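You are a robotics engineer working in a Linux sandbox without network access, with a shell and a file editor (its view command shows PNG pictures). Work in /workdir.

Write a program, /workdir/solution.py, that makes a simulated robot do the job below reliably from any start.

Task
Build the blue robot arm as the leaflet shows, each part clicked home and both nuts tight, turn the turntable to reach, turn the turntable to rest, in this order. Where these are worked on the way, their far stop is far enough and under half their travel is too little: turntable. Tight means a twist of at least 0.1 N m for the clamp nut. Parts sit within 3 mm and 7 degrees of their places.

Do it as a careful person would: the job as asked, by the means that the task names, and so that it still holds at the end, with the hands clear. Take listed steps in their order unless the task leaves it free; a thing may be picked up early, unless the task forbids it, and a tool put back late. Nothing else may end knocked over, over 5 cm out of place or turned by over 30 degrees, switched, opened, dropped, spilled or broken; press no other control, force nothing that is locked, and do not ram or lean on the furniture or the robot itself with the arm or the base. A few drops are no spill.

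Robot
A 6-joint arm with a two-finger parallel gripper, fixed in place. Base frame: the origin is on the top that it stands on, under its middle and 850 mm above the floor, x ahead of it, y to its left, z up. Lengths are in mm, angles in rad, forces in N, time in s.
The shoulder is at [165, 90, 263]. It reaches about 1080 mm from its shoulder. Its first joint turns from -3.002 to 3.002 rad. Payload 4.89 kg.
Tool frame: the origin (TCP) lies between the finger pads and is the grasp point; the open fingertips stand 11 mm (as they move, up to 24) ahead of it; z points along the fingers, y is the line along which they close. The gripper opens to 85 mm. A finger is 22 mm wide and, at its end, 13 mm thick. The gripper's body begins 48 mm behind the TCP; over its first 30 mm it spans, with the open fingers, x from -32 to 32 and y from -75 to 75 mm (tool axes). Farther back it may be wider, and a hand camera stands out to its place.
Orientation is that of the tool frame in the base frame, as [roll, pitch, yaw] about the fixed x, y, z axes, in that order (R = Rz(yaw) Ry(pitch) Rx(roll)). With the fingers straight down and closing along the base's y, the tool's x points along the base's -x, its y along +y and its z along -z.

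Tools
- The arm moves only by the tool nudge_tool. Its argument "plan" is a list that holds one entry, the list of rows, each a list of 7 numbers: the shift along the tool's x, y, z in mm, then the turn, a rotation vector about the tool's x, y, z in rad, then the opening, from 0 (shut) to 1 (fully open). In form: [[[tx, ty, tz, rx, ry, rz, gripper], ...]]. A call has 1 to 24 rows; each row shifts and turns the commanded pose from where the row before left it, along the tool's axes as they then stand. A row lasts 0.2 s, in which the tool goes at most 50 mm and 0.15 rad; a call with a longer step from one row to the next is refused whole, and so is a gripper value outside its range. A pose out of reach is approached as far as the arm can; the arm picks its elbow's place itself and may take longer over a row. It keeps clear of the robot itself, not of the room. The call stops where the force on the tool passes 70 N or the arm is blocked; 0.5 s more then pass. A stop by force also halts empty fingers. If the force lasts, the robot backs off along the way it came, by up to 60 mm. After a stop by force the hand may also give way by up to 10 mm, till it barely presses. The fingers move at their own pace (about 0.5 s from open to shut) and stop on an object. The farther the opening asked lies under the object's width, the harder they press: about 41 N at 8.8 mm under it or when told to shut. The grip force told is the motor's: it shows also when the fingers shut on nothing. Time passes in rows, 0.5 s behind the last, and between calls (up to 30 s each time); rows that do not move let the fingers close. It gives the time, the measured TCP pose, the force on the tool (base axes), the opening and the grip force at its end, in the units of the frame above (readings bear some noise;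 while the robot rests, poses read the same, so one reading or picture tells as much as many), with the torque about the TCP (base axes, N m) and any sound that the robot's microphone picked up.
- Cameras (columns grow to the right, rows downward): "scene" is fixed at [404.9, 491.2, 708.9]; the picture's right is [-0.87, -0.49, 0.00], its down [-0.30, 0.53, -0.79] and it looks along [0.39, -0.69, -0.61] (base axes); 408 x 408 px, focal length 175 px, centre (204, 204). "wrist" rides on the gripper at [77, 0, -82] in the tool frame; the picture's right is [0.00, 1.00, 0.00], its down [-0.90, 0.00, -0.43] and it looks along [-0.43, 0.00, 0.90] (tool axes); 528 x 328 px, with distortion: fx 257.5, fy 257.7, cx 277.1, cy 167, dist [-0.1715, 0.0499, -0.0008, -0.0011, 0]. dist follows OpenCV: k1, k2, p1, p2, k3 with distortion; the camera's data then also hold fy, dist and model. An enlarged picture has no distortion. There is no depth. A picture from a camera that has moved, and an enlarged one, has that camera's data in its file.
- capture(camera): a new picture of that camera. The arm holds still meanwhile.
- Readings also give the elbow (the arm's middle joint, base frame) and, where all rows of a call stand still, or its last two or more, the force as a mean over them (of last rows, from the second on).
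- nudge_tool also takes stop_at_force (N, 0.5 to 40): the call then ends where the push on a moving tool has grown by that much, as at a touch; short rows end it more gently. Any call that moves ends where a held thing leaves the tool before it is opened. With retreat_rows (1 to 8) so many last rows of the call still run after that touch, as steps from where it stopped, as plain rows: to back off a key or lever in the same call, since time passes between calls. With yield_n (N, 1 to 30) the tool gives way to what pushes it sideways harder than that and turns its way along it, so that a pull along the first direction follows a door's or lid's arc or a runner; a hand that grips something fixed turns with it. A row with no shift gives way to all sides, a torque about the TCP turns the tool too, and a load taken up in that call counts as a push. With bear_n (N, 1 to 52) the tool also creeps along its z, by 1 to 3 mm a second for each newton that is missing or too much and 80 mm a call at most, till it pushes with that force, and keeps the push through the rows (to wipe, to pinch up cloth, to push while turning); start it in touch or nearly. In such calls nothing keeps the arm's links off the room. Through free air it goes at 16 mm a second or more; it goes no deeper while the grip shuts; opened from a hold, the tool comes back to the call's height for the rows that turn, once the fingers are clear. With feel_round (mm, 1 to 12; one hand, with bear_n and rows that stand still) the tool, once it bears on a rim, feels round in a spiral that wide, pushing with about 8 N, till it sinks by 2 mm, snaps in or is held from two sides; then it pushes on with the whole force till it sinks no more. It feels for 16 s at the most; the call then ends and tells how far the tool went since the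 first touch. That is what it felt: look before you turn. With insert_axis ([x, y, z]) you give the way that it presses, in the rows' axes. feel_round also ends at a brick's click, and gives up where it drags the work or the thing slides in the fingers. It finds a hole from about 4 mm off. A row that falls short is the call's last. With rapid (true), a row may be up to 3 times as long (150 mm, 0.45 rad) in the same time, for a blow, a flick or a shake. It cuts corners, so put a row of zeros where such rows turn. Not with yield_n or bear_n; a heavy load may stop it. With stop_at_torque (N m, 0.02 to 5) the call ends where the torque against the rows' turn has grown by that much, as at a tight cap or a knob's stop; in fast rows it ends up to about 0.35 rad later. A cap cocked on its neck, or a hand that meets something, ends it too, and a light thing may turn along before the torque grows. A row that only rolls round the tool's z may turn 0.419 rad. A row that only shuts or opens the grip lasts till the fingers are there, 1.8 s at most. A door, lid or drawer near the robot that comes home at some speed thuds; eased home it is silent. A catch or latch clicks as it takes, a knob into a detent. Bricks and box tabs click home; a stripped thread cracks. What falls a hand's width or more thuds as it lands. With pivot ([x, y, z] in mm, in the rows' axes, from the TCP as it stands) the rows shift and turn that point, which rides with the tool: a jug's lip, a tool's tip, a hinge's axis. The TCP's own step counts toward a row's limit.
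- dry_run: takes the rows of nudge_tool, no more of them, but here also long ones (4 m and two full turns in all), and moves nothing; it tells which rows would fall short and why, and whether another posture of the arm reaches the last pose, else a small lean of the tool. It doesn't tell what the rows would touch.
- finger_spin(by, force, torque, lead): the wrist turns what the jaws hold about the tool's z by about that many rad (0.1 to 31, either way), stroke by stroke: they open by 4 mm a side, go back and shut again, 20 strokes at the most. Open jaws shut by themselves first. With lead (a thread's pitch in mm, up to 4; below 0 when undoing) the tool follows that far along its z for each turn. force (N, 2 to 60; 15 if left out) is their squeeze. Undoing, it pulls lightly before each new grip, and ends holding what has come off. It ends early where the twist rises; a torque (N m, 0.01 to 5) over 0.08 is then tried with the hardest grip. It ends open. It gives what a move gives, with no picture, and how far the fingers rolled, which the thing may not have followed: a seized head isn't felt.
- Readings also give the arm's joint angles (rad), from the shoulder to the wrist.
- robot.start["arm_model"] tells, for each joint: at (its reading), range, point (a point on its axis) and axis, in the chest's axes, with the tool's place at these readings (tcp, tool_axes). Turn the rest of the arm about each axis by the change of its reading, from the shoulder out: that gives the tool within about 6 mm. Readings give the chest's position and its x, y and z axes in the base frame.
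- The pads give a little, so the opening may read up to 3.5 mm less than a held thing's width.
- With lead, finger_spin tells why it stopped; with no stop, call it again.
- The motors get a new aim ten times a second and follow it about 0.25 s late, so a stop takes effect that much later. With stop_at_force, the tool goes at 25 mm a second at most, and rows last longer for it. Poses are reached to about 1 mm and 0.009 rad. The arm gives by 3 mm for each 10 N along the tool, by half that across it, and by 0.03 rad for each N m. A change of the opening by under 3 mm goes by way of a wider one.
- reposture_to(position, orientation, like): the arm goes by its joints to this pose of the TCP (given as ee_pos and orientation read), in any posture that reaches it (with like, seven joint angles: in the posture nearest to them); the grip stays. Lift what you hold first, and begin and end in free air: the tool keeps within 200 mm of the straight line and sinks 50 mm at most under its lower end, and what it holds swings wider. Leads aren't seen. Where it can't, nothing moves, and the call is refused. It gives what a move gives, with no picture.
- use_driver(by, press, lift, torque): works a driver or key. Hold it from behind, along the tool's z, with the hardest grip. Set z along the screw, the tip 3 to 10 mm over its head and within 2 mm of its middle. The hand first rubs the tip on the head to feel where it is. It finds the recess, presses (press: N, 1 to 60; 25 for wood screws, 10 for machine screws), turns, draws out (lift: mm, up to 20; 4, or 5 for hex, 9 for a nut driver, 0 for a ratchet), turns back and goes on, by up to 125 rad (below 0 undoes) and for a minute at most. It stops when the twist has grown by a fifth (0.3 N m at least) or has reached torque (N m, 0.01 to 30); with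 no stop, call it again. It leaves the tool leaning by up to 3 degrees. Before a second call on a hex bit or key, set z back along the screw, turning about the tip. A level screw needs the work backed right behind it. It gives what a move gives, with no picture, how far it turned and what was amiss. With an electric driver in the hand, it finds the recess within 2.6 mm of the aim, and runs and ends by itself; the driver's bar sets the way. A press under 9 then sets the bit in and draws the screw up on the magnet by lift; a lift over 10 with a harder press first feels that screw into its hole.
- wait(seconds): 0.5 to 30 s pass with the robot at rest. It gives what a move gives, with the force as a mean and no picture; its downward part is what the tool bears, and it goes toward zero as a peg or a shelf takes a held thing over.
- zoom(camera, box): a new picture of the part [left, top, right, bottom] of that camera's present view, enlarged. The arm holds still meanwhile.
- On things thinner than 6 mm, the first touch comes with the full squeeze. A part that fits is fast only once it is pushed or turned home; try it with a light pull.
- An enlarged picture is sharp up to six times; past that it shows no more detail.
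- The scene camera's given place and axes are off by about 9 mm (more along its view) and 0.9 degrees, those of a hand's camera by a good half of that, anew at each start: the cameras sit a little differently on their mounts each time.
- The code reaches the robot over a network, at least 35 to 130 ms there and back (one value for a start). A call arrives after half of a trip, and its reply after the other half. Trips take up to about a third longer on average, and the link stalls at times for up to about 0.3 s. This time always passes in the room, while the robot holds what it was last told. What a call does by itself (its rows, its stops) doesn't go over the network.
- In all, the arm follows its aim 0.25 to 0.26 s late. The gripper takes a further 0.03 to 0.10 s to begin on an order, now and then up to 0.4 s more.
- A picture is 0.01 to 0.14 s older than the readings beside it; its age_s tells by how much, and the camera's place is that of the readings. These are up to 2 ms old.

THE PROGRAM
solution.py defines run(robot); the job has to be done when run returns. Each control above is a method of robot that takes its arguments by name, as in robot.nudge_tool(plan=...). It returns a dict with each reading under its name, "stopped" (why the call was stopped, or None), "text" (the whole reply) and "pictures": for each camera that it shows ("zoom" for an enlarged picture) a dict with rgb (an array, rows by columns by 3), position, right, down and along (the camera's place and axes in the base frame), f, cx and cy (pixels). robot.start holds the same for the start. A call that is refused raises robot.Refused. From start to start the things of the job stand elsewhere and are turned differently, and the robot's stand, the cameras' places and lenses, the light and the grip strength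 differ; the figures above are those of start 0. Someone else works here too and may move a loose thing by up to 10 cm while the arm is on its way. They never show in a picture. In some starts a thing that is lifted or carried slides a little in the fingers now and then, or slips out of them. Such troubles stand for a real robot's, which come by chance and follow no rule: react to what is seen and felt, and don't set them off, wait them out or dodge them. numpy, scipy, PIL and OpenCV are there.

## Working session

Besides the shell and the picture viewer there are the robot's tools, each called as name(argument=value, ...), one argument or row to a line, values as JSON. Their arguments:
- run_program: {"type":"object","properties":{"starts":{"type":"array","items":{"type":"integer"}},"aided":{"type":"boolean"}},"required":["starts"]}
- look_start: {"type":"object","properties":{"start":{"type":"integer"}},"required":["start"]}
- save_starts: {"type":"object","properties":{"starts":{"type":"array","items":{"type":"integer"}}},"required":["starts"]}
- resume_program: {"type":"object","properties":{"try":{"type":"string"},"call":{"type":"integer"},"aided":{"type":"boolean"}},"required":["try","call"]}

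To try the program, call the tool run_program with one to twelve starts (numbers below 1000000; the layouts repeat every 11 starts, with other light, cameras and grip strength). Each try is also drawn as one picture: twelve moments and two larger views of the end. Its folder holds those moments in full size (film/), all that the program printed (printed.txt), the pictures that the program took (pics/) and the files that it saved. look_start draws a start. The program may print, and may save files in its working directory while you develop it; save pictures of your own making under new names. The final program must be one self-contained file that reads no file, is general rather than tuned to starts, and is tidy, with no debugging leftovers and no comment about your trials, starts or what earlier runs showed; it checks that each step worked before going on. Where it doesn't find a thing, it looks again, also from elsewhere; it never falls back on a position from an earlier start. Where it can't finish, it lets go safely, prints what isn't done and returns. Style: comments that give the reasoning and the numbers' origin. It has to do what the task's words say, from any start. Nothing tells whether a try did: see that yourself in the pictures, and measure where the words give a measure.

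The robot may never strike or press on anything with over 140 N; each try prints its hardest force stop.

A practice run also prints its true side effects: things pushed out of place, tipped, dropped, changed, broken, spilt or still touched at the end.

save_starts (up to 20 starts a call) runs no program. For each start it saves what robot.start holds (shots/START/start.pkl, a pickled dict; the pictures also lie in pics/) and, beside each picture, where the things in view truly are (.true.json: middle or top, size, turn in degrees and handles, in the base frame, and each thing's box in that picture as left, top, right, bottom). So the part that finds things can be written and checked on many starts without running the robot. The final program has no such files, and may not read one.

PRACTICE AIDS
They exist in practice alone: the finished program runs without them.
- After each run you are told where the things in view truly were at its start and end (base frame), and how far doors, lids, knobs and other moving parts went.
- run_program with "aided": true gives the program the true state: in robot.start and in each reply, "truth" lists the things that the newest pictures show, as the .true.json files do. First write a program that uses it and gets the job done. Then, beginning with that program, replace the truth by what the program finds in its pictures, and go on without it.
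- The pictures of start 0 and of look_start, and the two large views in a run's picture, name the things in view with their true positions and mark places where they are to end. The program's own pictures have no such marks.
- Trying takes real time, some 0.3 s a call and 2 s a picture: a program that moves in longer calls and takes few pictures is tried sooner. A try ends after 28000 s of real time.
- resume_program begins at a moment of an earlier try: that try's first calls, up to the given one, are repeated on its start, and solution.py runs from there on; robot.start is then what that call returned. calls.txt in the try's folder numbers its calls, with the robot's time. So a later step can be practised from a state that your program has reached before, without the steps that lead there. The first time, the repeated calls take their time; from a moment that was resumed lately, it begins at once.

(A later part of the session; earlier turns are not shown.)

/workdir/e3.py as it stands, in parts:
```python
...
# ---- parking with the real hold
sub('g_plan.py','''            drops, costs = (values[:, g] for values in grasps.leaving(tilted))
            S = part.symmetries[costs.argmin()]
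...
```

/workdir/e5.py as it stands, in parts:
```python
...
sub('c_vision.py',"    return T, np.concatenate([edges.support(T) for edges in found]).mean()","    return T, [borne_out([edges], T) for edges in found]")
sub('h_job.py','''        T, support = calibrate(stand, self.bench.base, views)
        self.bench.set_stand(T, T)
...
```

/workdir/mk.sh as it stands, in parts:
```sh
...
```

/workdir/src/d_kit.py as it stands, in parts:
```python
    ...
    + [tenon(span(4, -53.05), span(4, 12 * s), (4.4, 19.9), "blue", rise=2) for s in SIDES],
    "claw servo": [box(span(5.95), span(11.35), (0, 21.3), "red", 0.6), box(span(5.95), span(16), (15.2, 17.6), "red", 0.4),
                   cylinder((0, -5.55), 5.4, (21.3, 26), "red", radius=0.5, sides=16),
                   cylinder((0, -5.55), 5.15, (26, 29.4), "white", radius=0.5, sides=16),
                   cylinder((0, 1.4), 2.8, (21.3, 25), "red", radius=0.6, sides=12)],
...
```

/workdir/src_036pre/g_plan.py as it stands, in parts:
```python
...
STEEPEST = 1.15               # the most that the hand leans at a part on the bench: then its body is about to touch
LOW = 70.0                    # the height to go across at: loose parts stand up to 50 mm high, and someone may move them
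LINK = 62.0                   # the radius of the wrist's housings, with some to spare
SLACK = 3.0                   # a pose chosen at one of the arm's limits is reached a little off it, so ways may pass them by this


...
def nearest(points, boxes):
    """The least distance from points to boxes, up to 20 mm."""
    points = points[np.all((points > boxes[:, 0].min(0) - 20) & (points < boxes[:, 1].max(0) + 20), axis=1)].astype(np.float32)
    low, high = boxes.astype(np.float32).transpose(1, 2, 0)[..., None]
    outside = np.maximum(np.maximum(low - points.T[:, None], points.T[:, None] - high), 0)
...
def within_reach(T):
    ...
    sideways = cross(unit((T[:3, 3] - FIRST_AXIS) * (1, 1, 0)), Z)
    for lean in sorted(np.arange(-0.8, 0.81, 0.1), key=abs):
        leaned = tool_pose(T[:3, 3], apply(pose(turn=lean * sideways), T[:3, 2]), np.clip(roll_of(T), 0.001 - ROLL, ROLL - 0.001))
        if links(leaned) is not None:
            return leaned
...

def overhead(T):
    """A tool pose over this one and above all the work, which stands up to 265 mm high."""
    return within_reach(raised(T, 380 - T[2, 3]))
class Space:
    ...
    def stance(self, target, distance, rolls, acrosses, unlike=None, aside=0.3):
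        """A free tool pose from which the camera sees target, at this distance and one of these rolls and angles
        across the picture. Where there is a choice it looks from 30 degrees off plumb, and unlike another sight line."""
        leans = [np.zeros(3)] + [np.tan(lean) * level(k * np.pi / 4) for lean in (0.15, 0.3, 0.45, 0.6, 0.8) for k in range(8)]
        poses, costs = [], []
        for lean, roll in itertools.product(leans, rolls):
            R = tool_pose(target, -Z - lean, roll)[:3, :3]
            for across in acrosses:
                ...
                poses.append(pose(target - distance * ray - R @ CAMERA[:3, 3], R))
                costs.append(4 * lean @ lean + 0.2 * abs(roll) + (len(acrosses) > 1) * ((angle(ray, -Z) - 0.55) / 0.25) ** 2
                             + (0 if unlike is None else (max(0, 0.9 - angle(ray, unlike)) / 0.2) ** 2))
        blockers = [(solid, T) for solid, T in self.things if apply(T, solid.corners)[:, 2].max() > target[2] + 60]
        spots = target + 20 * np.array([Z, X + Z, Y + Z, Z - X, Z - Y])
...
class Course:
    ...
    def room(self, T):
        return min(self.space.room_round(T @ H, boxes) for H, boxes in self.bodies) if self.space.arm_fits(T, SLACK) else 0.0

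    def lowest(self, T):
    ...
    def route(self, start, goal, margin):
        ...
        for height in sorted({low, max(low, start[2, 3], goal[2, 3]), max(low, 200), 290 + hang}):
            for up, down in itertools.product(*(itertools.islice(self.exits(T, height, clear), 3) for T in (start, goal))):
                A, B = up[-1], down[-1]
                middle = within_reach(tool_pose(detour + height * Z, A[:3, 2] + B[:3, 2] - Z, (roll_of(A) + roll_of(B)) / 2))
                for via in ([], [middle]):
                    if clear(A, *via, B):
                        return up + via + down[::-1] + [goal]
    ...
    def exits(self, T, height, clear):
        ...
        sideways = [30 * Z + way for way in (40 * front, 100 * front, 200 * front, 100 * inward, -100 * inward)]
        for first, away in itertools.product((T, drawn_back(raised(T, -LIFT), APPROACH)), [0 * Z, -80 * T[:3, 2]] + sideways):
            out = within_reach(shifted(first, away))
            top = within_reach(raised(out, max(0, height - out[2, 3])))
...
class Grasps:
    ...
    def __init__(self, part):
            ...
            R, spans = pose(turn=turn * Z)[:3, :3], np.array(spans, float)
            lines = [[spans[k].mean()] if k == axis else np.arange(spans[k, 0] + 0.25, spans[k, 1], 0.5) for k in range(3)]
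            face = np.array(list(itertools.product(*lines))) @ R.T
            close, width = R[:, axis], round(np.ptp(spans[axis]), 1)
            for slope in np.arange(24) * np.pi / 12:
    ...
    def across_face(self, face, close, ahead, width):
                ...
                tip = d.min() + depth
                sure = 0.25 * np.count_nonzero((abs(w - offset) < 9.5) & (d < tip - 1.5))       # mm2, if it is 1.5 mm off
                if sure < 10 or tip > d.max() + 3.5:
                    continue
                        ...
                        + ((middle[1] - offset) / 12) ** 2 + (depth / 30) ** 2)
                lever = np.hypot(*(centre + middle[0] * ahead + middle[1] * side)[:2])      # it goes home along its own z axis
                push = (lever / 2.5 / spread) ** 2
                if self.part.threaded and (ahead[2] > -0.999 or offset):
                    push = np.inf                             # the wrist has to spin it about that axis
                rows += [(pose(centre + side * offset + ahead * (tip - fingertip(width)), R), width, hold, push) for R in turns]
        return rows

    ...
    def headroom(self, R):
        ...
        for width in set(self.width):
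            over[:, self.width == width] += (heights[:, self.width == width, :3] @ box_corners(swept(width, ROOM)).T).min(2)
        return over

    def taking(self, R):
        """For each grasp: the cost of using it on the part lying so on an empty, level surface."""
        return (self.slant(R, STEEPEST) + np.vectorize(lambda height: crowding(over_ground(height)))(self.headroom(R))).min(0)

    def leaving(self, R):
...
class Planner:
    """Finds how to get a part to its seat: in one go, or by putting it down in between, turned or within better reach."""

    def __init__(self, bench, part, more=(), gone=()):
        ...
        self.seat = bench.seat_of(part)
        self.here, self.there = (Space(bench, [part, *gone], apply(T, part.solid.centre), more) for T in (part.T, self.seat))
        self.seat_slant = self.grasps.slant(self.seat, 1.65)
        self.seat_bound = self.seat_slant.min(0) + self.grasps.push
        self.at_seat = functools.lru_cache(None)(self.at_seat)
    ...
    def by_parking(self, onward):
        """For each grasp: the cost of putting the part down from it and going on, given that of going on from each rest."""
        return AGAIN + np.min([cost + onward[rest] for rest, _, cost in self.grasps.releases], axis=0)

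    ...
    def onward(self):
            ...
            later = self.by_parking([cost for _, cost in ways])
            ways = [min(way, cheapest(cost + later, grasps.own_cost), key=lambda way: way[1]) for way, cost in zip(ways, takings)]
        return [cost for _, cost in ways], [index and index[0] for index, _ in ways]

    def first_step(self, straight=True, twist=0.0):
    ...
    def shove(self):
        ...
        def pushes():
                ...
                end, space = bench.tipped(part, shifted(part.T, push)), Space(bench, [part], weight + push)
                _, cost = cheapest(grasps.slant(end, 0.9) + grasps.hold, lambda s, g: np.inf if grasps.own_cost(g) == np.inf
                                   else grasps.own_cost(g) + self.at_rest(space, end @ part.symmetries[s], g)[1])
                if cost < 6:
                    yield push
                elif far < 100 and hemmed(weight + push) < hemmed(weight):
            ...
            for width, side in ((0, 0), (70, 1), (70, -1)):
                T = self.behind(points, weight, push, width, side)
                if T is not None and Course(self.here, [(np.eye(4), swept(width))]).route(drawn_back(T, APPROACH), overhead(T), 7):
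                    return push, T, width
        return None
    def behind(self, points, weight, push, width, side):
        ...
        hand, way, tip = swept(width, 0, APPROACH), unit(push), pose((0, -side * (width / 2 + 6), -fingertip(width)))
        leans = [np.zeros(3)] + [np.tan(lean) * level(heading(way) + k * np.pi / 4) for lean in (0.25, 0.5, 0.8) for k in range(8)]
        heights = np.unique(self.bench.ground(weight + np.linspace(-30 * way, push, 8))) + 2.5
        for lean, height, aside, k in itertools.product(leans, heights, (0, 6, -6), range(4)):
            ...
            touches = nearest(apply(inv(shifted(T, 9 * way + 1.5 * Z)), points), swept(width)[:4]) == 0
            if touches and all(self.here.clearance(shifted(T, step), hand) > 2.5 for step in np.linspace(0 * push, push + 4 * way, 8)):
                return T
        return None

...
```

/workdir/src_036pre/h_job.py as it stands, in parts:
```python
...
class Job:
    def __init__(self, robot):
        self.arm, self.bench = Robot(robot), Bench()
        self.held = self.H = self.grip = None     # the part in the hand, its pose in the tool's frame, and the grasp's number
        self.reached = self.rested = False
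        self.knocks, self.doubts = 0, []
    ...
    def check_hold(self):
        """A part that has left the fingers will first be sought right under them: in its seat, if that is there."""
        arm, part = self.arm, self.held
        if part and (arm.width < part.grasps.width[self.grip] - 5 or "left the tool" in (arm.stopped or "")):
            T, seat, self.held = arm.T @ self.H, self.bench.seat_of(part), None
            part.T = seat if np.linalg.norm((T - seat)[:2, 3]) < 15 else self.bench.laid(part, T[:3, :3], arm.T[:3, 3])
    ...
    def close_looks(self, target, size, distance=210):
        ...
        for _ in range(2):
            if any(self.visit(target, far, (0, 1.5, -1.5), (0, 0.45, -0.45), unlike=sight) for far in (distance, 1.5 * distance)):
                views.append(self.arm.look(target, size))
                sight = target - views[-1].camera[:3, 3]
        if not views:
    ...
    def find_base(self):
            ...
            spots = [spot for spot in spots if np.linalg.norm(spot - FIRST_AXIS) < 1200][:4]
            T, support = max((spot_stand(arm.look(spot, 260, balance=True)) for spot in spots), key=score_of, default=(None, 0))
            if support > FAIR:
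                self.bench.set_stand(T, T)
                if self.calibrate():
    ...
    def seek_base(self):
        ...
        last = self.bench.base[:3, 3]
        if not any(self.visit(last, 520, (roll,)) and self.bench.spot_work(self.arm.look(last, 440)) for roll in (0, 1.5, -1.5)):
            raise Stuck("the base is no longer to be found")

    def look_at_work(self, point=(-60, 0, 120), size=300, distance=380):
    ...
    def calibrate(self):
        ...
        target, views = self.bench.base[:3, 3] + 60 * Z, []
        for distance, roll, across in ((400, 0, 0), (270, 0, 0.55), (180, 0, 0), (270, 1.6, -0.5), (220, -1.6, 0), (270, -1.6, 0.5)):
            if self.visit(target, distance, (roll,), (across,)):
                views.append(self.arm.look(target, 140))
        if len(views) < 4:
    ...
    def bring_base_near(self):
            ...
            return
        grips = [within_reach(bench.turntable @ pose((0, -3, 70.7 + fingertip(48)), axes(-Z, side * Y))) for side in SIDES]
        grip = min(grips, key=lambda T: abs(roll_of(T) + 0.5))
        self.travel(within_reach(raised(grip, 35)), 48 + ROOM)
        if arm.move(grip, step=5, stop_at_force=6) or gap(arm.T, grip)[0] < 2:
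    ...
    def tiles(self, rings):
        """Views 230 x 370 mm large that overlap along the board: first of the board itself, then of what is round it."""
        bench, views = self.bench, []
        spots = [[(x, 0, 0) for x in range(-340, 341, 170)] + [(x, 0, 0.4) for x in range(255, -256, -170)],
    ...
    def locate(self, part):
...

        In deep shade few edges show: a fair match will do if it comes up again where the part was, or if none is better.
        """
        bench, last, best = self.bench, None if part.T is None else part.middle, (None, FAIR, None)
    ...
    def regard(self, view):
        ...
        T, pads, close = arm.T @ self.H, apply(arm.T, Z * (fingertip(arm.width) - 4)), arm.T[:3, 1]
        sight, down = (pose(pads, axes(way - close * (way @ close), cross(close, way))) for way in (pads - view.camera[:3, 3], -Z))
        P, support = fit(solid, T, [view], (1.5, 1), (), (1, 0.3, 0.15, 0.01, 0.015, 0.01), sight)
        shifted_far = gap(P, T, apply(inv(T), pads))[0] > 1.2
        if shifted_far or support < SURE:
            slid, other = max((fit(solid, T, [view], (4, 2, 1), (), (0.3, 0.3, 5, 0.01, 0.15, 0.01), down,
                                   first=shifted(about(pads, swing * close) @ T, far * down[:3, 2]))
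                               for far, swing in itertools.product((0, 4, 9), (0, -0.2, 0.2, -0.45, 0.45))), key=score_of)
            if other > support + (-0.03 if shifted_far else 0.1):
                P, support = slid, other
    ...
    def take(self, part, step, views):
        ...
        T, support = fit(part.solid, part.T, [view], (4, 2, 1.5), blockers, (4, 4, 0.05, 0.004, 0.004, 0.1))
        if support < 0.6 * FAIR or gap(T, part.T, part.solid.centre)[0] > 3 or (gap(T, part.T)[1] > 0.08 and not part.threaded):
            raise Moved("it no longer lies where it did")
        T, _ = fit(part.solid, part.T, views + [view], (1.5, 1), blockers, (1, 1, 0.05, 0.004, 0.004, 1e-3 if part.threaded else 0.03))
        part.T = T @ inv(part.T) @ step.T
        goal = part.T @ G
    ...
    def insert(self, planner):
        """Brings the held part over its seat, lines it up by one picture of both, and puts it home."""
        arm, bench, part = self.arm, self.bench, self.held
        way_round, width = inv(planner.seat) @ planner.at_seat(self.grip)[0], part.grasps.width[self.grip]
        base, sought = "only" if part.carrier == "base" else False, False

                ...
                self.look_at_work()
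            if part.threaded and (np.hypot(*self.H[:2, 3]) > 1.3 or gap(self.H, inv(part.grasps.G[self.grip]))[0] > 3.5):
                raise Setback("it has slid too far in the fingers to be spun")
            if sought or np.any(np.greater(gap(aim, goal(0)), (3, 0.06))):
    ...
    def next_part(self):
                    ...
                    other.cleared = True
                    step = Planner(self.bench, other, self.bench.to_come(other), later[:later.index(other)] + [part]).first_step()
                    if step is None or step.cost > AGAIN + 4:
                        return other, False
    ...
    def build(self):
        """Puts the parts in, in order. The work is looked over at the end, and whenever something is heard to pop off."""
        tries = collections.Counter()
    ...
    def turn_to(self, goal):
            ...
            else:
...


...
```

```bash
cd /workdir && cat > tidy2.py <<'EOF'
from ed import sub
sub('d_kit.py','''    "claw servo": [box(span(5.95), span(11.35), (0, 21.3), "red", 0.6), box(span(5.95), span(16), (15.2, 17.6), "red", 0.4),
''','''    "claw servo": [box(span(5.95), span(11.35), (0, 21.3), "red", 0.6),
                   box(span(5.95), span(16), (15.2, 17.6), "red", 0.4),
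''')
f='g_plan.py'
sub(f,'''LOW = 70.0                    # the height to go across at: loose parts stand up to 50 mm high, and someone may move them
''','''LOW = 70.0                    # the height to go across at: loose parts stand up to 50 mm high, and may be moved
''')
sub(f,'''SLACK = 3.0                   # a pose chosen at one of the arm's limits is reached a little off it, so ways may pass them by this
''','''SLACK = 3.0                   # ways may pass the arm's limits by this, as a pose at one is reached a little off it
''')
sub(f,'''    points = points[np.all((points > boxes[:, 0].min(0) - 20) & (points < boxes[:, 1].max(0) + 20), axis=1)].astype(np.float32)
''','''    close = np.all((points > boxes[:, 0].min(0) - 20) & (points < boxes[:, 1].max(0) + 20), axis=1)
    points = points[close].astype(np.float32)
''')
sub(f,'''    for lean in sorted(np.arange(-0.8, 0.81, 0.1), key=abs):
        leaned = tool_pose(T[:3, 3], apply(pose(turn=lean * sideways), T[:3, 2]), np.clip(roll_of(T), 0.001 - ROLL, ROLL - 0.001))
''','''    roll = np.clip(roll_of(T), 0.001 - ROLL, ROLL - 0.001)
    for lean in sorted(np.arange(-0.8, 0.81, 0.1), key=abs):
        leaned = tool_pose(T[:3, 3], apply(pose(turn=lean * sideways), T[:3, 2]), roll)
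''')
sub(f,'''def overhead(T):
''','''def leanings(angles, first=0.0):
    """What a plumb line strays by for each unit of its height: nothing, then by these angles towards eight sides."""
    return [np.zeros(3)] + [np.tan(lean) * level(first + k * np.pi / 4) for lean in angles for k in range(8)]


def overhead(T):
''')
sub(f,'''        across the picture. Where there is a choice it looks from 30 degrees off plumb, and unlike another sight line."""
        leans = [np.zeros(3)] + [np.tan(lean) * level(k * np.pi / 4) for lean in (0.15, 0.3, 0.45, 0.6, 0.8) for k in range(8)]
        poses, costs = [], []
        for lean, roll in itertools.product(leans, rolls):
''','''        across the picture. Given a choice it looks from 30 degrees off plumb, and unlike another sight line."""
        poses, costs = [], []
        for lean, roll in itertools.product(leanings((0.15, 0.3, 0.45, 0.6, 0.8)), rolls):
''')
sub(f,'''                costs.append(4 * lean @ lean + 0.2 * abs(roll) + (len(acrosses) > 1) * ((angle(ray, -Z) - 0.55) / 0.25) ** 2
''','''                costs.append(4 * lean @ lean + 0.2 * abs(roll)
                             + (len(acrosses) > 1) * ((angle(ray, -Z) - 0.55) / 0.25) ** 2
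''')
sub(f,'''        return min(self.space.room_round(T @ H, boxes) for H, boxes in self.bodies) if self.space.arm_fits(T, SLACK) else 0.0
''','''        if not self.space.arm_fits(T, SLACK):
            return 0.0
        return min(self.space.room_round(T @ H, boxes) for H, boxes in self.bodies)
''')
sub(f,'''            for up, down in itertools.product(*(itertools.islice(self.exits(T, height, clear), 3) for T in (start, goal))):
                A, B = up[-1], down[-1]
                middle = within_reach(tool_pose(detour + height * Z, A[:3, 2] + B[:3, 2] - Z, (roll_of(A) + roll_of(B)) / 2))
                for via in ([], [middle]):
''','''            ups, downs = (itertools.islice(self.exits(T, height, clear), 3) for T in (start, goal))
            for up, down in itertools.product(ups, downs):
                A, B = up[-1], down[-1]
                middle = tool_pose(detour + height * Z, A[:3, 2] + B[:3, 2] - Z, (roll_of(A) + roll_of(B)) / 2)
                for via in ([], [within_reach(middle)]):
''')
sub(f,'''        for first, away in itertools.product((T, drawn_back(raised(T, -LIFT), APPROACH)), [0 * Z, -80 * T[:3, 2]] + sideways):
''','''        came_in = drawn_back(raised(T, -LIFT), APPROACH)
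        for first, away in itertools.product((T, came_in), [0 * Z, -80 * T[:3, 2]] + sideways):
''')
sub(f,'''            lines = [[spans[k].mean()] if k == axis else np.arange(spans[k, 0] + 0.25, spans[k, 1], 0.5) for k in range(3)]
''','''            lines = [[spans[k].mean()] if k == axis else np.arange(spans[k, 0] + 0.25, spans[k, 1], 0.5)
                     for k in range(3)]
''')
sub(f,'''                sure = 0.25 * np.count_nonzero((abs(w - offset) < 9.5) & (d < tip - 1.5))       # mm2, if it is 1.5 mm off
''','''                sure = 0.25 * np.count_nonzero((abs(w - offset) < 9.5) & (d < tip - 1.5))     # mm2, if 1.5 mm off
''')
sub(f,'''                lever = np.hypot(*(centre + middle[0] * ahead + middle[1] * side)[:2])      # it goes home along its own z axis
''','''                lever = np.hypot(*(centre + middle[0] * ahead + middle[1] * side)[:2])        # it goes home along its z
''')
sub(f,'''                rows += [(pose(centre + side * offset + ahead * (tip - fingertip(width)), R), width, hold, push) for R in turns]
''','''                position = centre + side * offset + ahead * (tip - fingertip(width))
                rows += [(pose(position, R), width, hold, push) for R in turns]
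''')
sub(f,'''            over[:, self.width == width] += (heights[:, self.width == width, :3] @ box_corners(swept(width, ROOM)).T).min(2)
''','''            same = self.width == width
            over[:, same] += (heights[:, same, :3] @ box_corners(swept(width, ROOM)).T).min(2)
''')
sub(f,'''        return (self.slant(R, STEEPEST) + np.vectorize(lambda height: crowding(over_ground(height)))(self.headroom(R))).min(0)
''','''        lowness = np.vectorize(lambda height: crowding(over_ground(height)))(self.headroom(R))
        return (self.slant(R, STEEPEST) + lowness).min(0)
''')
sub(f,'''    """Finds how to get a part to its seat: in one go, or by putting it down in between, turned or within better reach."""
''','''    """Finds how to get a part to its seat: in one go, or by putting it down in between, turned or in better reach."""
''')
sub(f,'''        self.here, self.there = (Space(bench, [part, *gone], apply(T, part.solid.centre), more) for T in (part.T, self.seat))
''','''        self.here, self.there = (Space(bench, [part, *gone], apply(T, part.solid.centre), more)
                                 for T in (part.T, self.seat))
''')
sub(f,'''        """For each grasp: the cost of putting the part down from it and going on, given that of going on from each rest."""
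''','''        """For each grasp: the cost of putting the part down and going on, given that of going on from each rest."""
''')
sub(f,'''            ways = [min(way, cheapest(cost + later, grasps.own_cost), key=lambda way: way[1]) for way, cost in zip(ways, takings)]
''','''            ways = [min(way, cheapest(cost + later, grasps.own_cost), key=lambda way: way[1])
                    for way, cost in zip(ways, takings)]
''')
sub(f,'''                _, cost = cheapest(grasps.slant(end, 0.9) + grasps.hold, lambda s, g: np.inf if grasps.own_cost(g) == np.inf
                                   else grasps.own_cost(g) + self.at_rest(space, end @ part.symmetries[s], g)[1])
''','''                _, cost = cheapest(grasps.slant(end, 0.9) + grasps.hold,
                                   lambda s, g: np.inf if grasps.own_cost(g) == np.inf
                                   else grasps.own_cost(g) + self.at_rest(space, end @ part.symmetries[s], g)[1])
''')
sub(f,'''                T = self.behind(points, weight, push, width, side)
                if T is not None and Course(self.here, [(np.eye(4), swept(width))]).route(drawn_back(T, APPROACH), overhead(T), 7):
''','''                T, course = self.behind(points, weight, push, width, side), Course(self.here, [(np.eye(4), swept(width))])
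                if T is not None and course.route(drawn_back(T, APPROACH), overhead(T), 7):
''')
sub(f,'''                T, course = self.behind(points, weight, push, width, side), Course(self.here, [(np.eye(4), swept(width))])
''','''                T = self.behind(points, weight, push, width, side)
                course = Course(self.here, [(np.eye(4), swept(width))])
''')
sub(f,'''        leans = [np.zeros(3)] + [np.tan(lean) * level(heading(way) + k * np.pi / 4) for lean in (0.25, 0.5, 0.8) for k in range(8)]
''','''        leans = leanings((0.25, 0.5, 0.8), heading(way))
''')
sub(f,'''            if touches and all(self.here.clearance(shifted(T, step), hand) > 2.5 for step in np.linspace(0 * push, push + 4 * way, 8)):
''','''            if touches and all(self.here.clearance(shifted(T, step), hand) > 2.5
                               for step in np.linspace(0 * push, push + 4 * way, 8)):
''')
f='h_job.py'
sub(f,'''        self.held = self.H = self.grip = None     # the part in the hand, its pose in the tool's frame, and the grasp's number
''','''        self.held = self.H = self.grip = None     # the held part, its pose in the tool's frame, the grasp's number
''')
sub(f,'''            if any(self.visit(target, far, (0, 1.5, -1.5), (0, 0.45, -0.45), unlike=sight) for far in (distance, 1.5 * distance)):
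''','''            if any(self.visit(target, far, (0, 1.5, -1.5), (0, 0.45, -0.45), unlike=sight)
                   for far in (distance, 1.5 * distance)):
''')
sub(f,'''            T, support = max((spot_stand(arm.look(spot, 260, balance=True)) for spot in spots), key=score_of, default=(None, 0))
''','''            T, support = max((spot_stand(arm.look(spot, 260, balance=True)) for spot in spots),
                             key=score_of, default=(None, 0))
''')
sub(f,'''        if not any(self.visit(last, 520, (roll,)) and self.bench.spot_work(self.arm.look(last, 440)) for roll in (0, 1.5, -1.5)):
''','''        if not any(self.visit(last, 520, (roll,)) and self.bench.spot_work(self.arm.look(last, 440))
                   for roll in (0, 1.5, -1.5)):
''')
sub(f,'''        for distance, roll, across in ((400, 0, 0), (270, 0, 0.55), (180, 0, 0), (270, 1.6, -0.5), (220, -1.6, 0), (270, -1.6, 0.5)):
''','''        for distance, roll, across in ((400, 0, 0), (270, 0, 0.55), (180, 0, 0),
                                       (270, 1.6, -0.5), (220, -1.6, 0), (270, -1.6, 0.5)):
''')
sub(f,'''        grips = [within_reach(bench.turntable @ pose((0, -3, 70.7 + fingertip(48)), axes(-Z, side * Y))) for side in SIDES]
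''','''        grips = [within_reach(bench.turntable @ pose((0, -3, 70.7 + fingertip(48)), axes(-Z, side * Y)))
                 for side in SIDES]
''')
sub(f,'''        """Views 230 x 370 mm large that overlap along the board: first of the board itself, then of what is round it."""
''','''        """Overlapping views, 230 x 370 mm large: first of the board itself, then of what is round it."""
''')
sub(f,'''        In deep shade few edges show: a fair match will do if it comes up again where the part was, or if none is better.
''','''        In deep shade few edges show: a fair match will do if it comes up again at the same place, or if none is better.
''')
sub(f,'''        sight, down = (pose(pads, axes(way - close * (way @ close), cross(close, way))) for way in (pads - view.camera[:3, 3], -Z))
''','''        sight, down = (pose(pads, axes(way - close * (way @ close), cross(close, way)))
                       for way in (pads - view.camera[:3, 3], -Z))
''')
sub(f,'''            slid, other = max((fit(solid, T, [view], (4, 2, 1), (), (0.3, 0.3, 5, 0.01, 0.15, 0.01), down,
                                   first=shifted(about(pads, swing * close) @ T, far * down[:3, 2]))
                               for far, swing in itertools.product((0, 4, 9), (0, -0.2, 0.2, -0.45, 0.45))), key=score_of)
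''','''            firsts = [shifted(about(pads, swing * close) @ T, far * down[:3, 2])
                      for far, swing in itertools.product((0, 4, 9), (0, -0.2, 0.2, -0.45, 0.45))]
            slid, other = max((fit(solid, T, [view], (4, 2, 1), (), (0.3, 0.3, 5, 0.01, 0.15, 0.01), down, first=first)
                               for first in firsts), key=score_of)
''')
sub(f,'''        if support < 0.6 * FAIR or gap(T, part.T, part.solid.centre)[0] > 3 or (gap(T, part.T)[1] > 0.08 and not part.threaded):
''','''        far, turned = gap(T, part.T, part.solid.centre)
        if support < 0.6 * FAIR or far > 3 or (turned > 0.08 and not part.threaded):
''')
sub(f,'''        T, _ = fit(part.solid, part.T, views + [view], (1.5, 1), blockers, (1, 1, 0.05, 0.004, 0.004, 1e-3 if part.threaded else 0.03))
''','''        loose = 1, 1, 0.05, 0.004, 0.004, 1e-3 if part.threaded else 0.03
        T, _ = fit(part.solid, part.T, views + [view], (1.5, 1), blockers, loose)
''')
sub(f,'''            if part.threaded and (np.hypot(*self.H[:2, 3]) > 1.3 or gap(self.H, inv(part.grasps.G[self.grip]))[0] > 3.5):
''','''            slide = gap(self.H, inv(part.grasps.G[self.grip]))[0]
            if part.threaded and (np.hypot(*self.H[:2, 3]) > 1.3 or slide > 3.5):
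''')
sub(f,'''        arm, part = self.arm, self.held
        overhang = np.linalg.norm((self.bench.seat_of(part) - self.bench.turntable)[:2, 3]) > 60 and part.carrier != "base"
''','''        arm, bench, part = self.arm, self.bench, self.held
        overhang = np.linalg.norm((bench.seat_of(part) - bench.turntable)[:2, 3]) > 60 and part.carrier != "base"
''')
sub(f,'''                    step = Planner(self.bench, other, self.bench.to_come(other), later[:later.index(other)] + [part]).first_step()
''','''                    gone = later[:later.index(other)] + [part]
                    step = Planner(self.bench, other, self.bench.to_come(other), gone).first_step()
''')
sub(f,'''        """Puts the parts in, in order. The work is looked over at the end, and whenever something is heard to pop off."""
''','''        """Puts the parts in, in order. The work is looked over at the end, and whenever a part is heard to pop off."""
''')
sub(f,'''            # The beam lags the fingers by about 0.07 rad. The last stretch goes at 3 mm a second, so as to touch gently.
''','''            # The beam lags the fingers by about 0.07 rad. The last stretch goes at 3 mm a second, for a gentle touch.
''')
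sub(f,'''                arm.follow([self.astride(a, lean, side) for a in np.linspace(start, near, 2 + int(abs(near - start) / 0.04))], stop_at_force=7)
''','''                angles = np.linspace(start, near, 2 + int(abs(near - start) / 0.04))
                arm.follow([self.astride(a, lean, side) for a in angles], stop_at_force=7)
''')
sub(f,'''                arm.follow([self.astride(a, lean, side) for a in np.arange(near, goal + way * 0.2, way * 0.007)], stop_at_force=4)
''','''                angles = np.arange(near, goal + way * 0.2, way * 0.007)
                arm.follow([self.astride(a, lean, side) for a in angles], stop_at_force=4)
''')
sub(f,'''        print("Not done: " + "; ".join(undone) + "." if undone else "The arm is built, and was turned to REACH and back to REST.")
''','''        print(f"Not done: {'; '.join(undone)}." if undone else "The arm is built, and was turned to REACH and to REST.")
''')
EOF
python3 tidy2.py && awk 'length>120 {print FILENAME":"FNR": "$0}' src/*.py; ./mk.sh && python3 - <<'EOF'
import ast,difflib
def norm(f):
    t=ast.parse(open(f).read())
    for n in ast.walk(t):
        if isinstance(n,(ast.FunctionDef,ast.ClassDef,ast.Module)) and n.body and isinstance(n.body[0],ast.Expr) and isinstance(n.body[0].value,ast.Constant):
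            n.body=n.body[1:] or [ast.Pass()]
    return ast.unparse(t).splitlines()
a,b=norm('lib_pre.py'),norm('lib.py')
print('\n'.join(l[:220] for l in difflib.unified_diff(a,b,lineterm='',n=0) if not l.startswith('@@')))
EOF
```

```text
--- 
+++ 
+from numpy.lib.stride_tricks import sliding_window_view
-        mask = cv2.morphologyEx(np.uint8(self.colours[..., COLOURS.index(colour)] > 0.5), cv2.MORPH_CLOSE, np.ones((3, 3)))
+        mask = np.uint8(self.colours[..., COLOURS.index(colour)] > 0.5)
+        mask = cv2.morphologyEx(mask, cv2.MORPH_CLOSE, np.ones((3, 3)))
-        windows = np.lib.stride_tricks.sliding_window_view(self.layers, 2 * half[::-1] + 1, (1, 2))[..., ::stride, ::stride]
+        windows = sliding_window_view(self.layers, 2 * half[::-1] + 1, (1, 2))[..., ::stride, ::stride]
-        return (shifted(T, self.rays_end(self.pixels(middle) + (stride * u, stride * v) - half, middle[2]) - middle), score[v, u])
+        spot = self.rays_end(self.pixels(middle) + (stride * u, stride * v) - half, middle[2])
+        return (shifted(T, spot - middle), score[v, u])
-        grid = np.stack(np.meshgrid(*(np.arange(a + 0.7, b, 1.5) for a, b in zip(solid.low, solid.high))), -1).reshape(-1, 3)
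+        lines = [np.arange(low + 0.7, high, 1.5) for low, high in zip(solid.low, solid.high)]
+        grid = np.stack(np.meshgrid(*lines), -1).reshape(-1, 3)
-        middle = np.array([lens['cx'], lens['cy']]) + lens['f'] * flat * (1 + lens['dist'][0] * r2 + lens['dist'][1] * r2 ** 2)
+        distortion = 1 + lens['dist'][0] * r2 + lens['dist'][1] * r2 ** 2
+        middle = np.array([lens['cx'], lens['cy']]) + lens['f'] * flat * distortion
-        reply = self.listen(self.robot.zoom(camera='wrist', box=[float(v) for v in (*middle - half, *middle + half)]))
-        picture = reply['pictures']['zoom']
+        corners = [float(v) for v in (*middle - half, *middle + half)]
+        picture = self.listen(self.robot.zoom(camera='wrist', box=corners))['pictures']['zoom']
-    face = apply(T, np.dstack([*np.meshgrid(np.arange(-18, 16, 0.5), np.arange(-10, 10, 0.5)), np.full((40, 68), 21.7)]))
+    x, y = np.meshgrid(np.arange(-18, 16, 0.5), np.arange(-10, 10, 0.5))
+    face = apply(T, np.dstack([x, y, np.full(x.shape, 21.7)]))
+        upright = (slack, slack, 0.02, 0.0002, 0.0002)
-            B, support = fit(lower, B, views, reaches, [*blockers, (upper, T)], (slack, slack, 0.02, 0.0002, 0.0002, 0.01 * slack), most=900)
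+            B, support = fit(lower, B, views, reaches, [*blockers, (upper, T)], (*upright, 0.01 * slack), most=900)
-            T, support = fit(upper, T, views, reaches, [*blockers, (lower, B)], (slack, slack, 0.02, 0.0002, 0.0002, 0.04 * slack), T, 1200)
+            T, support = fit(upper, T, views, reaches, [*blockers, (lower, B)], (*upright, 0.04 * slack), T, 1200)
-        self.set_stand(B, max((B @ pose(turn=a * Z) for a in np.linspace(0, REACH, 31)), key=lambda T: sketch.match(upper, T)[1]))
+        turned = [B @ pose(turn=a * Z) for a in np.linspace(0, REACH, 31)]
+        self.set_stand(B, max(turned, key=lambda T: sketch.match(upper, T)[1]))
-        height = np.where(np.hypot(x, y) < 47.7 + spare, DECK, PLATE * ((abs(x - 16) < 115.6 + spare) & (abs(y) < 65.8 + spare)))
+        on_plate = (abs(x - 16) < 115.6 + spare) & (abs(y) < 65.8 + spare)
+        height = np.where(np.hypot(x, y) < 47.7 + spare, DECK, PLATE * on_plate)
-        grid = np.stack([*np.meshgrid(np.arange(-900, 600, 4), np.arange(-700, 300, 4)), np.full((250, 375), BOARD[2])], -1)
-        grid = apply(self.base, grid)
+        x, y = np.meshgrid(np.arange(-900, 600, 4), np.arange(-700, 300, 4))
+        grid = apply(self.base, np.dstack([x, y, np.full(x.shape, BOARD[2])]))
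-                best = (score.max(), planar(pose(grid.reshape(-1, 3)[score.argmax()], (a + heading(self.base[:3, 0])) * Z)))
+                middle = grid.reshape(-1, 3)[score.argmax()]
+                best = (score.max(), planar(pose(middle, (a + heading(self.base[:3, 0])) * Z)))
-        self.board = planar(max((T, T @ pose(turn=np.pi * Z)), key=lambda P: fit(pegs, P, views, (2,), loose=[0.01] * 6)[1]))
+        both = (T, T @ pose(turn=np.pi * Z))
+        self.board = planar(max(both, key=lambda P: fit(pegs, P, views, (2,), loose=[0.01] * 6)[1]))
-        T, support = fit(part.solid, self.tipped(part, free), views, (2, 1.5), blockers, (3, 3, 0.03, 0.002, 0.002, 0.1), most=250)
+        lying = self.tipped(part, free)
+        T, support = fit(part.solid, lying, views, (2, 1.5), blockers, (3, 3, 0.03, 0.002, 0.002, 0.1), most=250)
-    points = points[np.all((points > boxes[:, 0].min(0) - 20) & (points < boxes[:, 1].max(0) + 20), axis=1)].astype(np.float32)
+    close = np.all((points > boxes[:, 0].min(0) - 20) & (points < boxes[:, 1].max(0) + 20), axis=1)
+    points = points[close].astype(np.float32)
+    roll = np.clip(roll_of(T), 0.001 - ROLL, ROLL - 0.001)
-        leaned = tool_pose(T[:3, 3], apply(pose(turn=lean * sideways), T[:3, 2]), np.clip(roll_of(T), 0.001 - ROLL, ROLL - 0.001))
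+        leaned = tool_pose(T[:3, 3], apply(pose(turn=lean * sideways), T[:3, 2]), roll)
+
+def leanings(angles, first=0.0):
+    return [np.zeros(3)] + [np.tan(lean) * level(first + k * np.pi / 4) for lean in angles for k in range(8)]
-        leans = [np.zeros(3)] + [np.tan(lean) * level(k * np.pi / 4) for lean in (0.15, 0.3, 0.45, 0.6, 0.8) for k in range(8)]
-        for lean, roll in itertools.product(leans, rolls):
+        for lean, roll in itertools.product(leanings((0.15, 0.3, 0.45, 0.6, 0.8)), rolls):
-        return min((self.space.room_round(T @ H, boxes) for H, boxes in self.bodies)) if self.space.arm_fits(T, SLACK) else 0.0
+        if not self.space.arm_fits(T, SLACK):
+            return 0.0
+        return min((self.space.room_round(T @ H, boxes) for H, boxes in self.bodies))
-            for up, down in itertools.product(*(itertools.islice(self.exits(T, height, clear), 3) for T in (start, goal))):
+            ups, downs = (itertools.islice(self.exits(T, height, clear), 3) for T in (start, goal))
+            for up, down in itertools.product(ups, downs):
-                middle = within_reach(tool_pose(detour + height * Z, A[:3, 2] + B[:3, 2] - Z, (roll_of(A) + roll_of(B)) / 2))
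-                for via in ([], [middle]):
+                middle = tool_pose(detour + height * Z, A[:3, 2] + B[:3, 2] - Z, (roll_of(A) + roll_of(B)) / 2)
+                for via in ([], [within_reach(middle)]):
-        for first, away in itertools.product((T, drawn_back(raised(T, -LIFT), APPROACH)), [0 * Z, -80 * T[:3, 2]] + sideways):
+        came_in = drawn_back(raised(T, -LIFT), APPROACH)
+        for first, away in itertools.product((T, came_in), [0 * Z, -80 * T[:3, 2]] + sideways):
-                rows += [(pose(centre + side * offset + ahead * (tip - fingertip(width)), R), width, hold, push) for R in turns]
+                position = centre + side * offset + ahead * (tip - fingertip(width))
+                rows += [(pose(position, R), width, hold, push) for R in turns]
-            over[:, self.width == width] += (heights[:, self.width == width, :3] @ box_corners(swept(width, ROOM)).T).min(2)
+            same = self.width == width
+            over[:, same] += (heights[:, same, :3] @ box_corners(swept(width, ROOM)).T).min(2)
-        return (self.slant(R, STEEPEST) + np.vectorize(lambda height: crowding(over_ground(height)))(self.headroom(R))).min(0)
+        lowness = np.vectorize(lambda height: crowding(over_ground(height)))(self.headroom(R))
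+        return (self.slant(R, STEEPEST) + lowness).min(0)
-                if T is not None and Course(self.here, [(np.eye(4), swept(width))]).route(drawn_back(T, APPROACH), overhead(T), 7):
+                course = Course(self.here, [(np.eye(4), swept(width))])
+                if T is not None and course.route(drawn_back(T, APPROACH), overhead(T), 7):
-        leans = [np.zeros(3)] + [np.tan(lean) * level(heading(way) + k * np.pi / 4) for lean in (0.25, 0.5, 0.8) for k in range(8)]
+        leans = leanings((0.25, 0.5, 0.8), heading(way))
-            slid, other = max((fit(solid, T, [view], (4, 2, 1), (), (0.3, 0.3, 5, 0.01, 0.15, 0.01), down, first=shifted(about(pads, swing * close) @ T, far * down[:3, 2])) for far, swing in itertools.product((0, 4, 9),
+            firsts = [shifted(about(pads, swing * close) @ T, far * down[:3, 2]) for far, swing in itertools.product((0, 4, 9), (0, -0.2, 0.2, -0.45, 0.45))]
+            slid, other = max((fit(solid, T, [view], (4, 2, 1), (), (0.3, 0.3, 5, 0.01, 0.15, 0.01), down, first=first) for first in firsts), key=score_of)
-        if support < 0.6 * FAIR or gap(T, part.T, part.solid.centre)[0] > 3 or (gap(T, part.T)[1] > 0.08 and (not part.threaded)):
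+        far, turned = gap(T, part.T, part.solid.centre)
+        if support < 0.6 * FAIR or far > 3 or (turned > 0.08 and (not part.threaded)):
-        T, _ = fit(part.solid, part.T, views + [view], (1.5, 1), blockers, (1, 1, 0.05, 0.004, 0.004, 0.001 if part.threaded else 0.03))
+        loose = (1, 1, 0.05, 0.004, 0.004, 0.001 if part.threaded else 0.03)
+        T, _ = fit(part.solid, part.T, views + [view], (1.5, 1), blockers, loose)
-            if part.threaded and (np.hypot(*self.H[:2, 3]) > 1.3 or gap(self.H, inv(part.grasps.G[self.grip]))[0] > 3.5):
+            slide = gap(self.H, inv(part.grasps.G[self.grip]))[0]
+            if part.threaded and (np.hypot(*self.H[:2, 3]) > 1.3 or slide > 3.5):
-        arm, part = (self.arm, self.held)
-        overhang = np.linalg.norm((self.bench.seat_of(part) - self.bench.turntable)[:2, 3]) > 60 and part.carrier != 'base'
+        arm, bench, part = (self.arm, self.bench, self.held)
+        overhang = np.linalg.norm((bench.seat_of(part) - bench.turntable)[:2, 3]) > 60 and part.carrier != 'base'
-                    step = Planner(self.bench, other, self.bench.to_come(other), later[:later.index(other)] + [part]).first_step()
+                    gone = later[:later.index(other)] + [part]
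+                    step = Planner(self.bench, other, self.bench.to_come(other), gone).first_step()
-                arm.follow([self.astride(a, lean, side) for a in np.linspace(start, near, 2 + int(abs(near - start) / 0.04))], stop_at_force=7)
+                angles = np.linspace(start, near, 2 + int(abs(near - start) / 0.04))
+                arm.follow([self.astride(a, lean, side) for a in angles], stop_at_force=7)
-                arm.follow([self.astride(a, lean, side) for a in np.arange(near, goal + way * 0.2, way * 0.007)], stop_at_force=4)
+                angles = np.arange(near, goal + way * 0.2, way * 0.007)
+                arm.follow([self.astride(a, lean, side) for a in angles], stop_at_force=4)
-        print('Not done: ' + '; '.join(undone) + '.' if undone else 'The arm is built, and was turned to REACH and back to REST.')
+        print(f"Not done: {'; '.join(undone)}." if undone else 'The arm is built, and was turned to REACH and to REST.')
```

```bash
cd /workdir && cat x_log.py && ./mk.sh x_log.py && cp -r src src_036 && python3 -c "import solution"
```

```text
# ======== dev logging
import time,pickle,os,traceback
np.set_printoptions(suppress=True,precision=1,linewidth=250)
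LOGF=open('log.txt','w',buffering=1); T00=time.time(); JOB=[None]; NV=[0]; NOW=[0]; DRIFT=[0]; GF=[0]
def L(*a): print('%4.0f'%(NOW[0]),*a,file=LOGF)
def show(T): return '%s%s'%(T[:3,3],Rotation.from_matrix(T[:3,:3]).as_euler('xyz',degrees=True))
def wrapm(cls,name,before=None,after=None):
    f=getattr(cls,name)
    def g(self,*a,**k):
        c=before(self,*a,**k) if before else None
        r=f(self,*a,**k)
        if after: after(self,r,c,*a,**k)
        return r
    setattr(cls,name,g)
def overlay(view,items,tag):
    im=(255*np.clip(view.rgb[...,::-1]*.85,0,1)**.6).astype(np.uint8).copy()
    for solid,T in items:
        e=Edges(solid,T,view,1,[i for i in items if i[0] is not solid],500)
        if len(e.points):
            for p,s in zip(view.project(apply(T,e.points))[0],e.support(T)): cv2.circle(im,tuple(int(k) for k in p*16),12,(0,255,255) if s>.3 else (255,0,255),-1,cv2.LINE_AA,4)
    NV[0]+=1; cv2.putText(im,'%d %s'%(NV[0],tag),(3,14),0,.5,(0,0,255),1); cv2.imwrite('o%03d.jpg'%NV[0],im); return 'o%d'%NV[0]
STD=('time','ee_pos','orientation','wrist_force','ft_torque','width','grasp_force','joint angles','elbow',"joints allow a turn about the tool's z of",'chest position','chest axes')
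def a_call(s,r,c,name,**k):
    extra=[l[:110].replace('the force on the tool changed by as much as was asked','force').split('; the commanded')[0] for l in r['text'].split('\n') if l.split(':')[0] not in STD and l and not l.startswith('mean force')]
    j=JOB[0]; NOW[0]=r['time']; GF[0]=r['grasp_force']
    if name=='wait': DRIFT[0]=gap(c,s.T)[0]
    if extra or 'bear_n' in k:
        L('    ',name[:6],{a:b for a,b in k.items() if a in('bear_n','stop_at_force')},('h=%.1f'%j.height() if j.held else s.T[:3,3]),'F',s.force,'w%.1f'%s.width,extra)
wrapm(Robot,'call',before=lambda s,*a,**k:s.T,after=a_call)
wrapm(Job,'calibrate',after=lambda s,r,c,*a:L('calibrated',r,show(s.bench.base),s.arm.mount[:3,3],rotvec(s.arm.mount)*1000))
wrapm(Job,'handle',before=lambda s,p,straight=True:L('==',p.name,'' if straight else 'ASIDE','rt %.0f cpu %.0f'%(time.time()-T00,time.process_time())))
wrapm(Bench,'search',after=lambda s,r,c,parts,views,*a:L('  search',len(views),{p.name[:9]:round(float(v),2) for p,v in r.items()}))
wrapm(Bench,'examine',before=lambda s,p,v:p.T,after=lambda s,r,c,p,v:L('  examine %.2f'%r[1],show(r[0]),'moved %.1f %.2f'%gap(c,r[0],p.solid.centre),[overlay(w,[(p.solid,r[0])],p.name) for w in v]))
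wrapm(Bench,'track',before=lambda s,*a,**k:s.turntable,after=lambda s,r,c,v,*a,**k:L('  track %.2f'%r,show(inv(c)@s.turntable),'angle %.1f'%np.degrees(s.turned),[overlay(w,list(zip(s.built(),(s.base,s.turntable)))+([(JOB[0].held.solid,JOB[0].arm.T@JOB[0].H)] if JOB[0].held else []),'track') for w in v]))
def a_sits(s,r,c,p,v,*a):
    seat=s.seat_of(p); bl=s.things(but=[p]); T,sup=fit(p.solid,seat,v,(2,1),bl,(.5,.5,.1,.01,.01,.01)); F,o=fit(p.solid,seat,v,(5,2.5,1),bl,(2,2,3,.1,.1,.1))
    L('  sits',p.name,r>=FAIR,'%.2f %.2f'%(sup,o),show(inv(seat)@F),[overlay(w,[(p.solid,T)],'sits') for w in v] if r<FAINT or len(v)==1 else '')
wrapm(Bench,'in_seat',after=a_sits)
def b_take(s,p,st,v):
    gr=p.grasps; G=gr.G[st.g]; T=st.T@G; w=gr.width[st.g]
    L('  take w%.1f+%d tip%s dir%s lean %.0f roll %.1f cost %.1f'%(w,st.room,apply(G,Z*fingertip(w)).round(0),G[:3,2]+0,np.degrees(angle(T[:3,2],-Z)),roll_of(T),st.cost),'seat' if st.straight else 'PARK','twist %.2f'%st.twist if st.twist else '')
wrapm(Job,'take',before=b_take,after=lambda s,r,c,p,st,v:L('  holds w%.1f %.0fN'%(s.arm.width,GF[0]),show(s.H@p.grasps.G[st.g])))
def a_regard(s,r,c,view):
    p=s.held; sup=lambda H:borne_out([Edges(p.solid,s.arm.T@H,view,1,(),400)],s.arm.T@H)
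    pads=pose(Z*(fingertip(s.arm.width)-4)); D=inv(pads)@s.H@inv(c)@pads
    L('  regard %.2f %.2f drift %.1f'%(sup(c),sup(s.H),DRIFT[0]),show(D),'SLIP' if max(np.divide(gap(D,np.eye(4)),(1.5,.06)))>1 else '')
wrapm(Job,'regard',before=lambda s,v:s.H,after=a_regard)
wrapm(Planner,'parking',after=lambda s,r,c,g,H:L('  parking',*([show(T) for T in r] if r else ['NONE'])))
wrapm(Planner,'shove',after=lambda s,r,c:L('  shove',r and (show(r[1]),r[0],r[2])))
wrapm(Job,'seek_base',before=lambda s:s.bench.base,after=lambda s,r,c:L('  SOUGHT BASE',show(inv(c)@s.bench.base)))
wrapm(Job,'is_fast',after=lambda s,r,c:r and L('  FAST'))
wrapm(Job,'press_home',after=lambda s,r,c:L('  home',r,show(inv(s.bench.seat_of(s.held))@s.arm.T@s.H)))
wrapm(Job,'turn_to',after=lambda s,r,c,g:L('turned',r,'%.1f'%np.degrees(s.bench.turned)))
def dump(j,name): pickle.dump(dict(base=j.bench.base,turntable=j.bench.turntable,board=j.bench.board,parts=[(p.T,p.seated) for p in j.bench.parts],T=j.arm.T,H=j.H,held=j.held and j.held.name,width=j.arm.width),open(name,'wb'))
_init=Setback.__init__
def _si(s,*a): _init(s,*a); L('  SETBACK',*a); dump(JOB[0],'state%04d.pkl'%NOW[0])
Setback.__init__=_si
def run(robot):
    job=JOB[0]=Job(robot)
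    try: job.do()
    except (Stuck,Setback,robot.Refused) as t: print('Giving up',t); L('GIVING UP',traceback.format_exc())
    except Exception: print('CRASH',traceback.format_exc()[-600:]); L('CRASH',traceback.format_exc()); return
    job.finish(); L('END rt %.0f cpu %.0f'%(time.time()-T00,time.process_time()))
```

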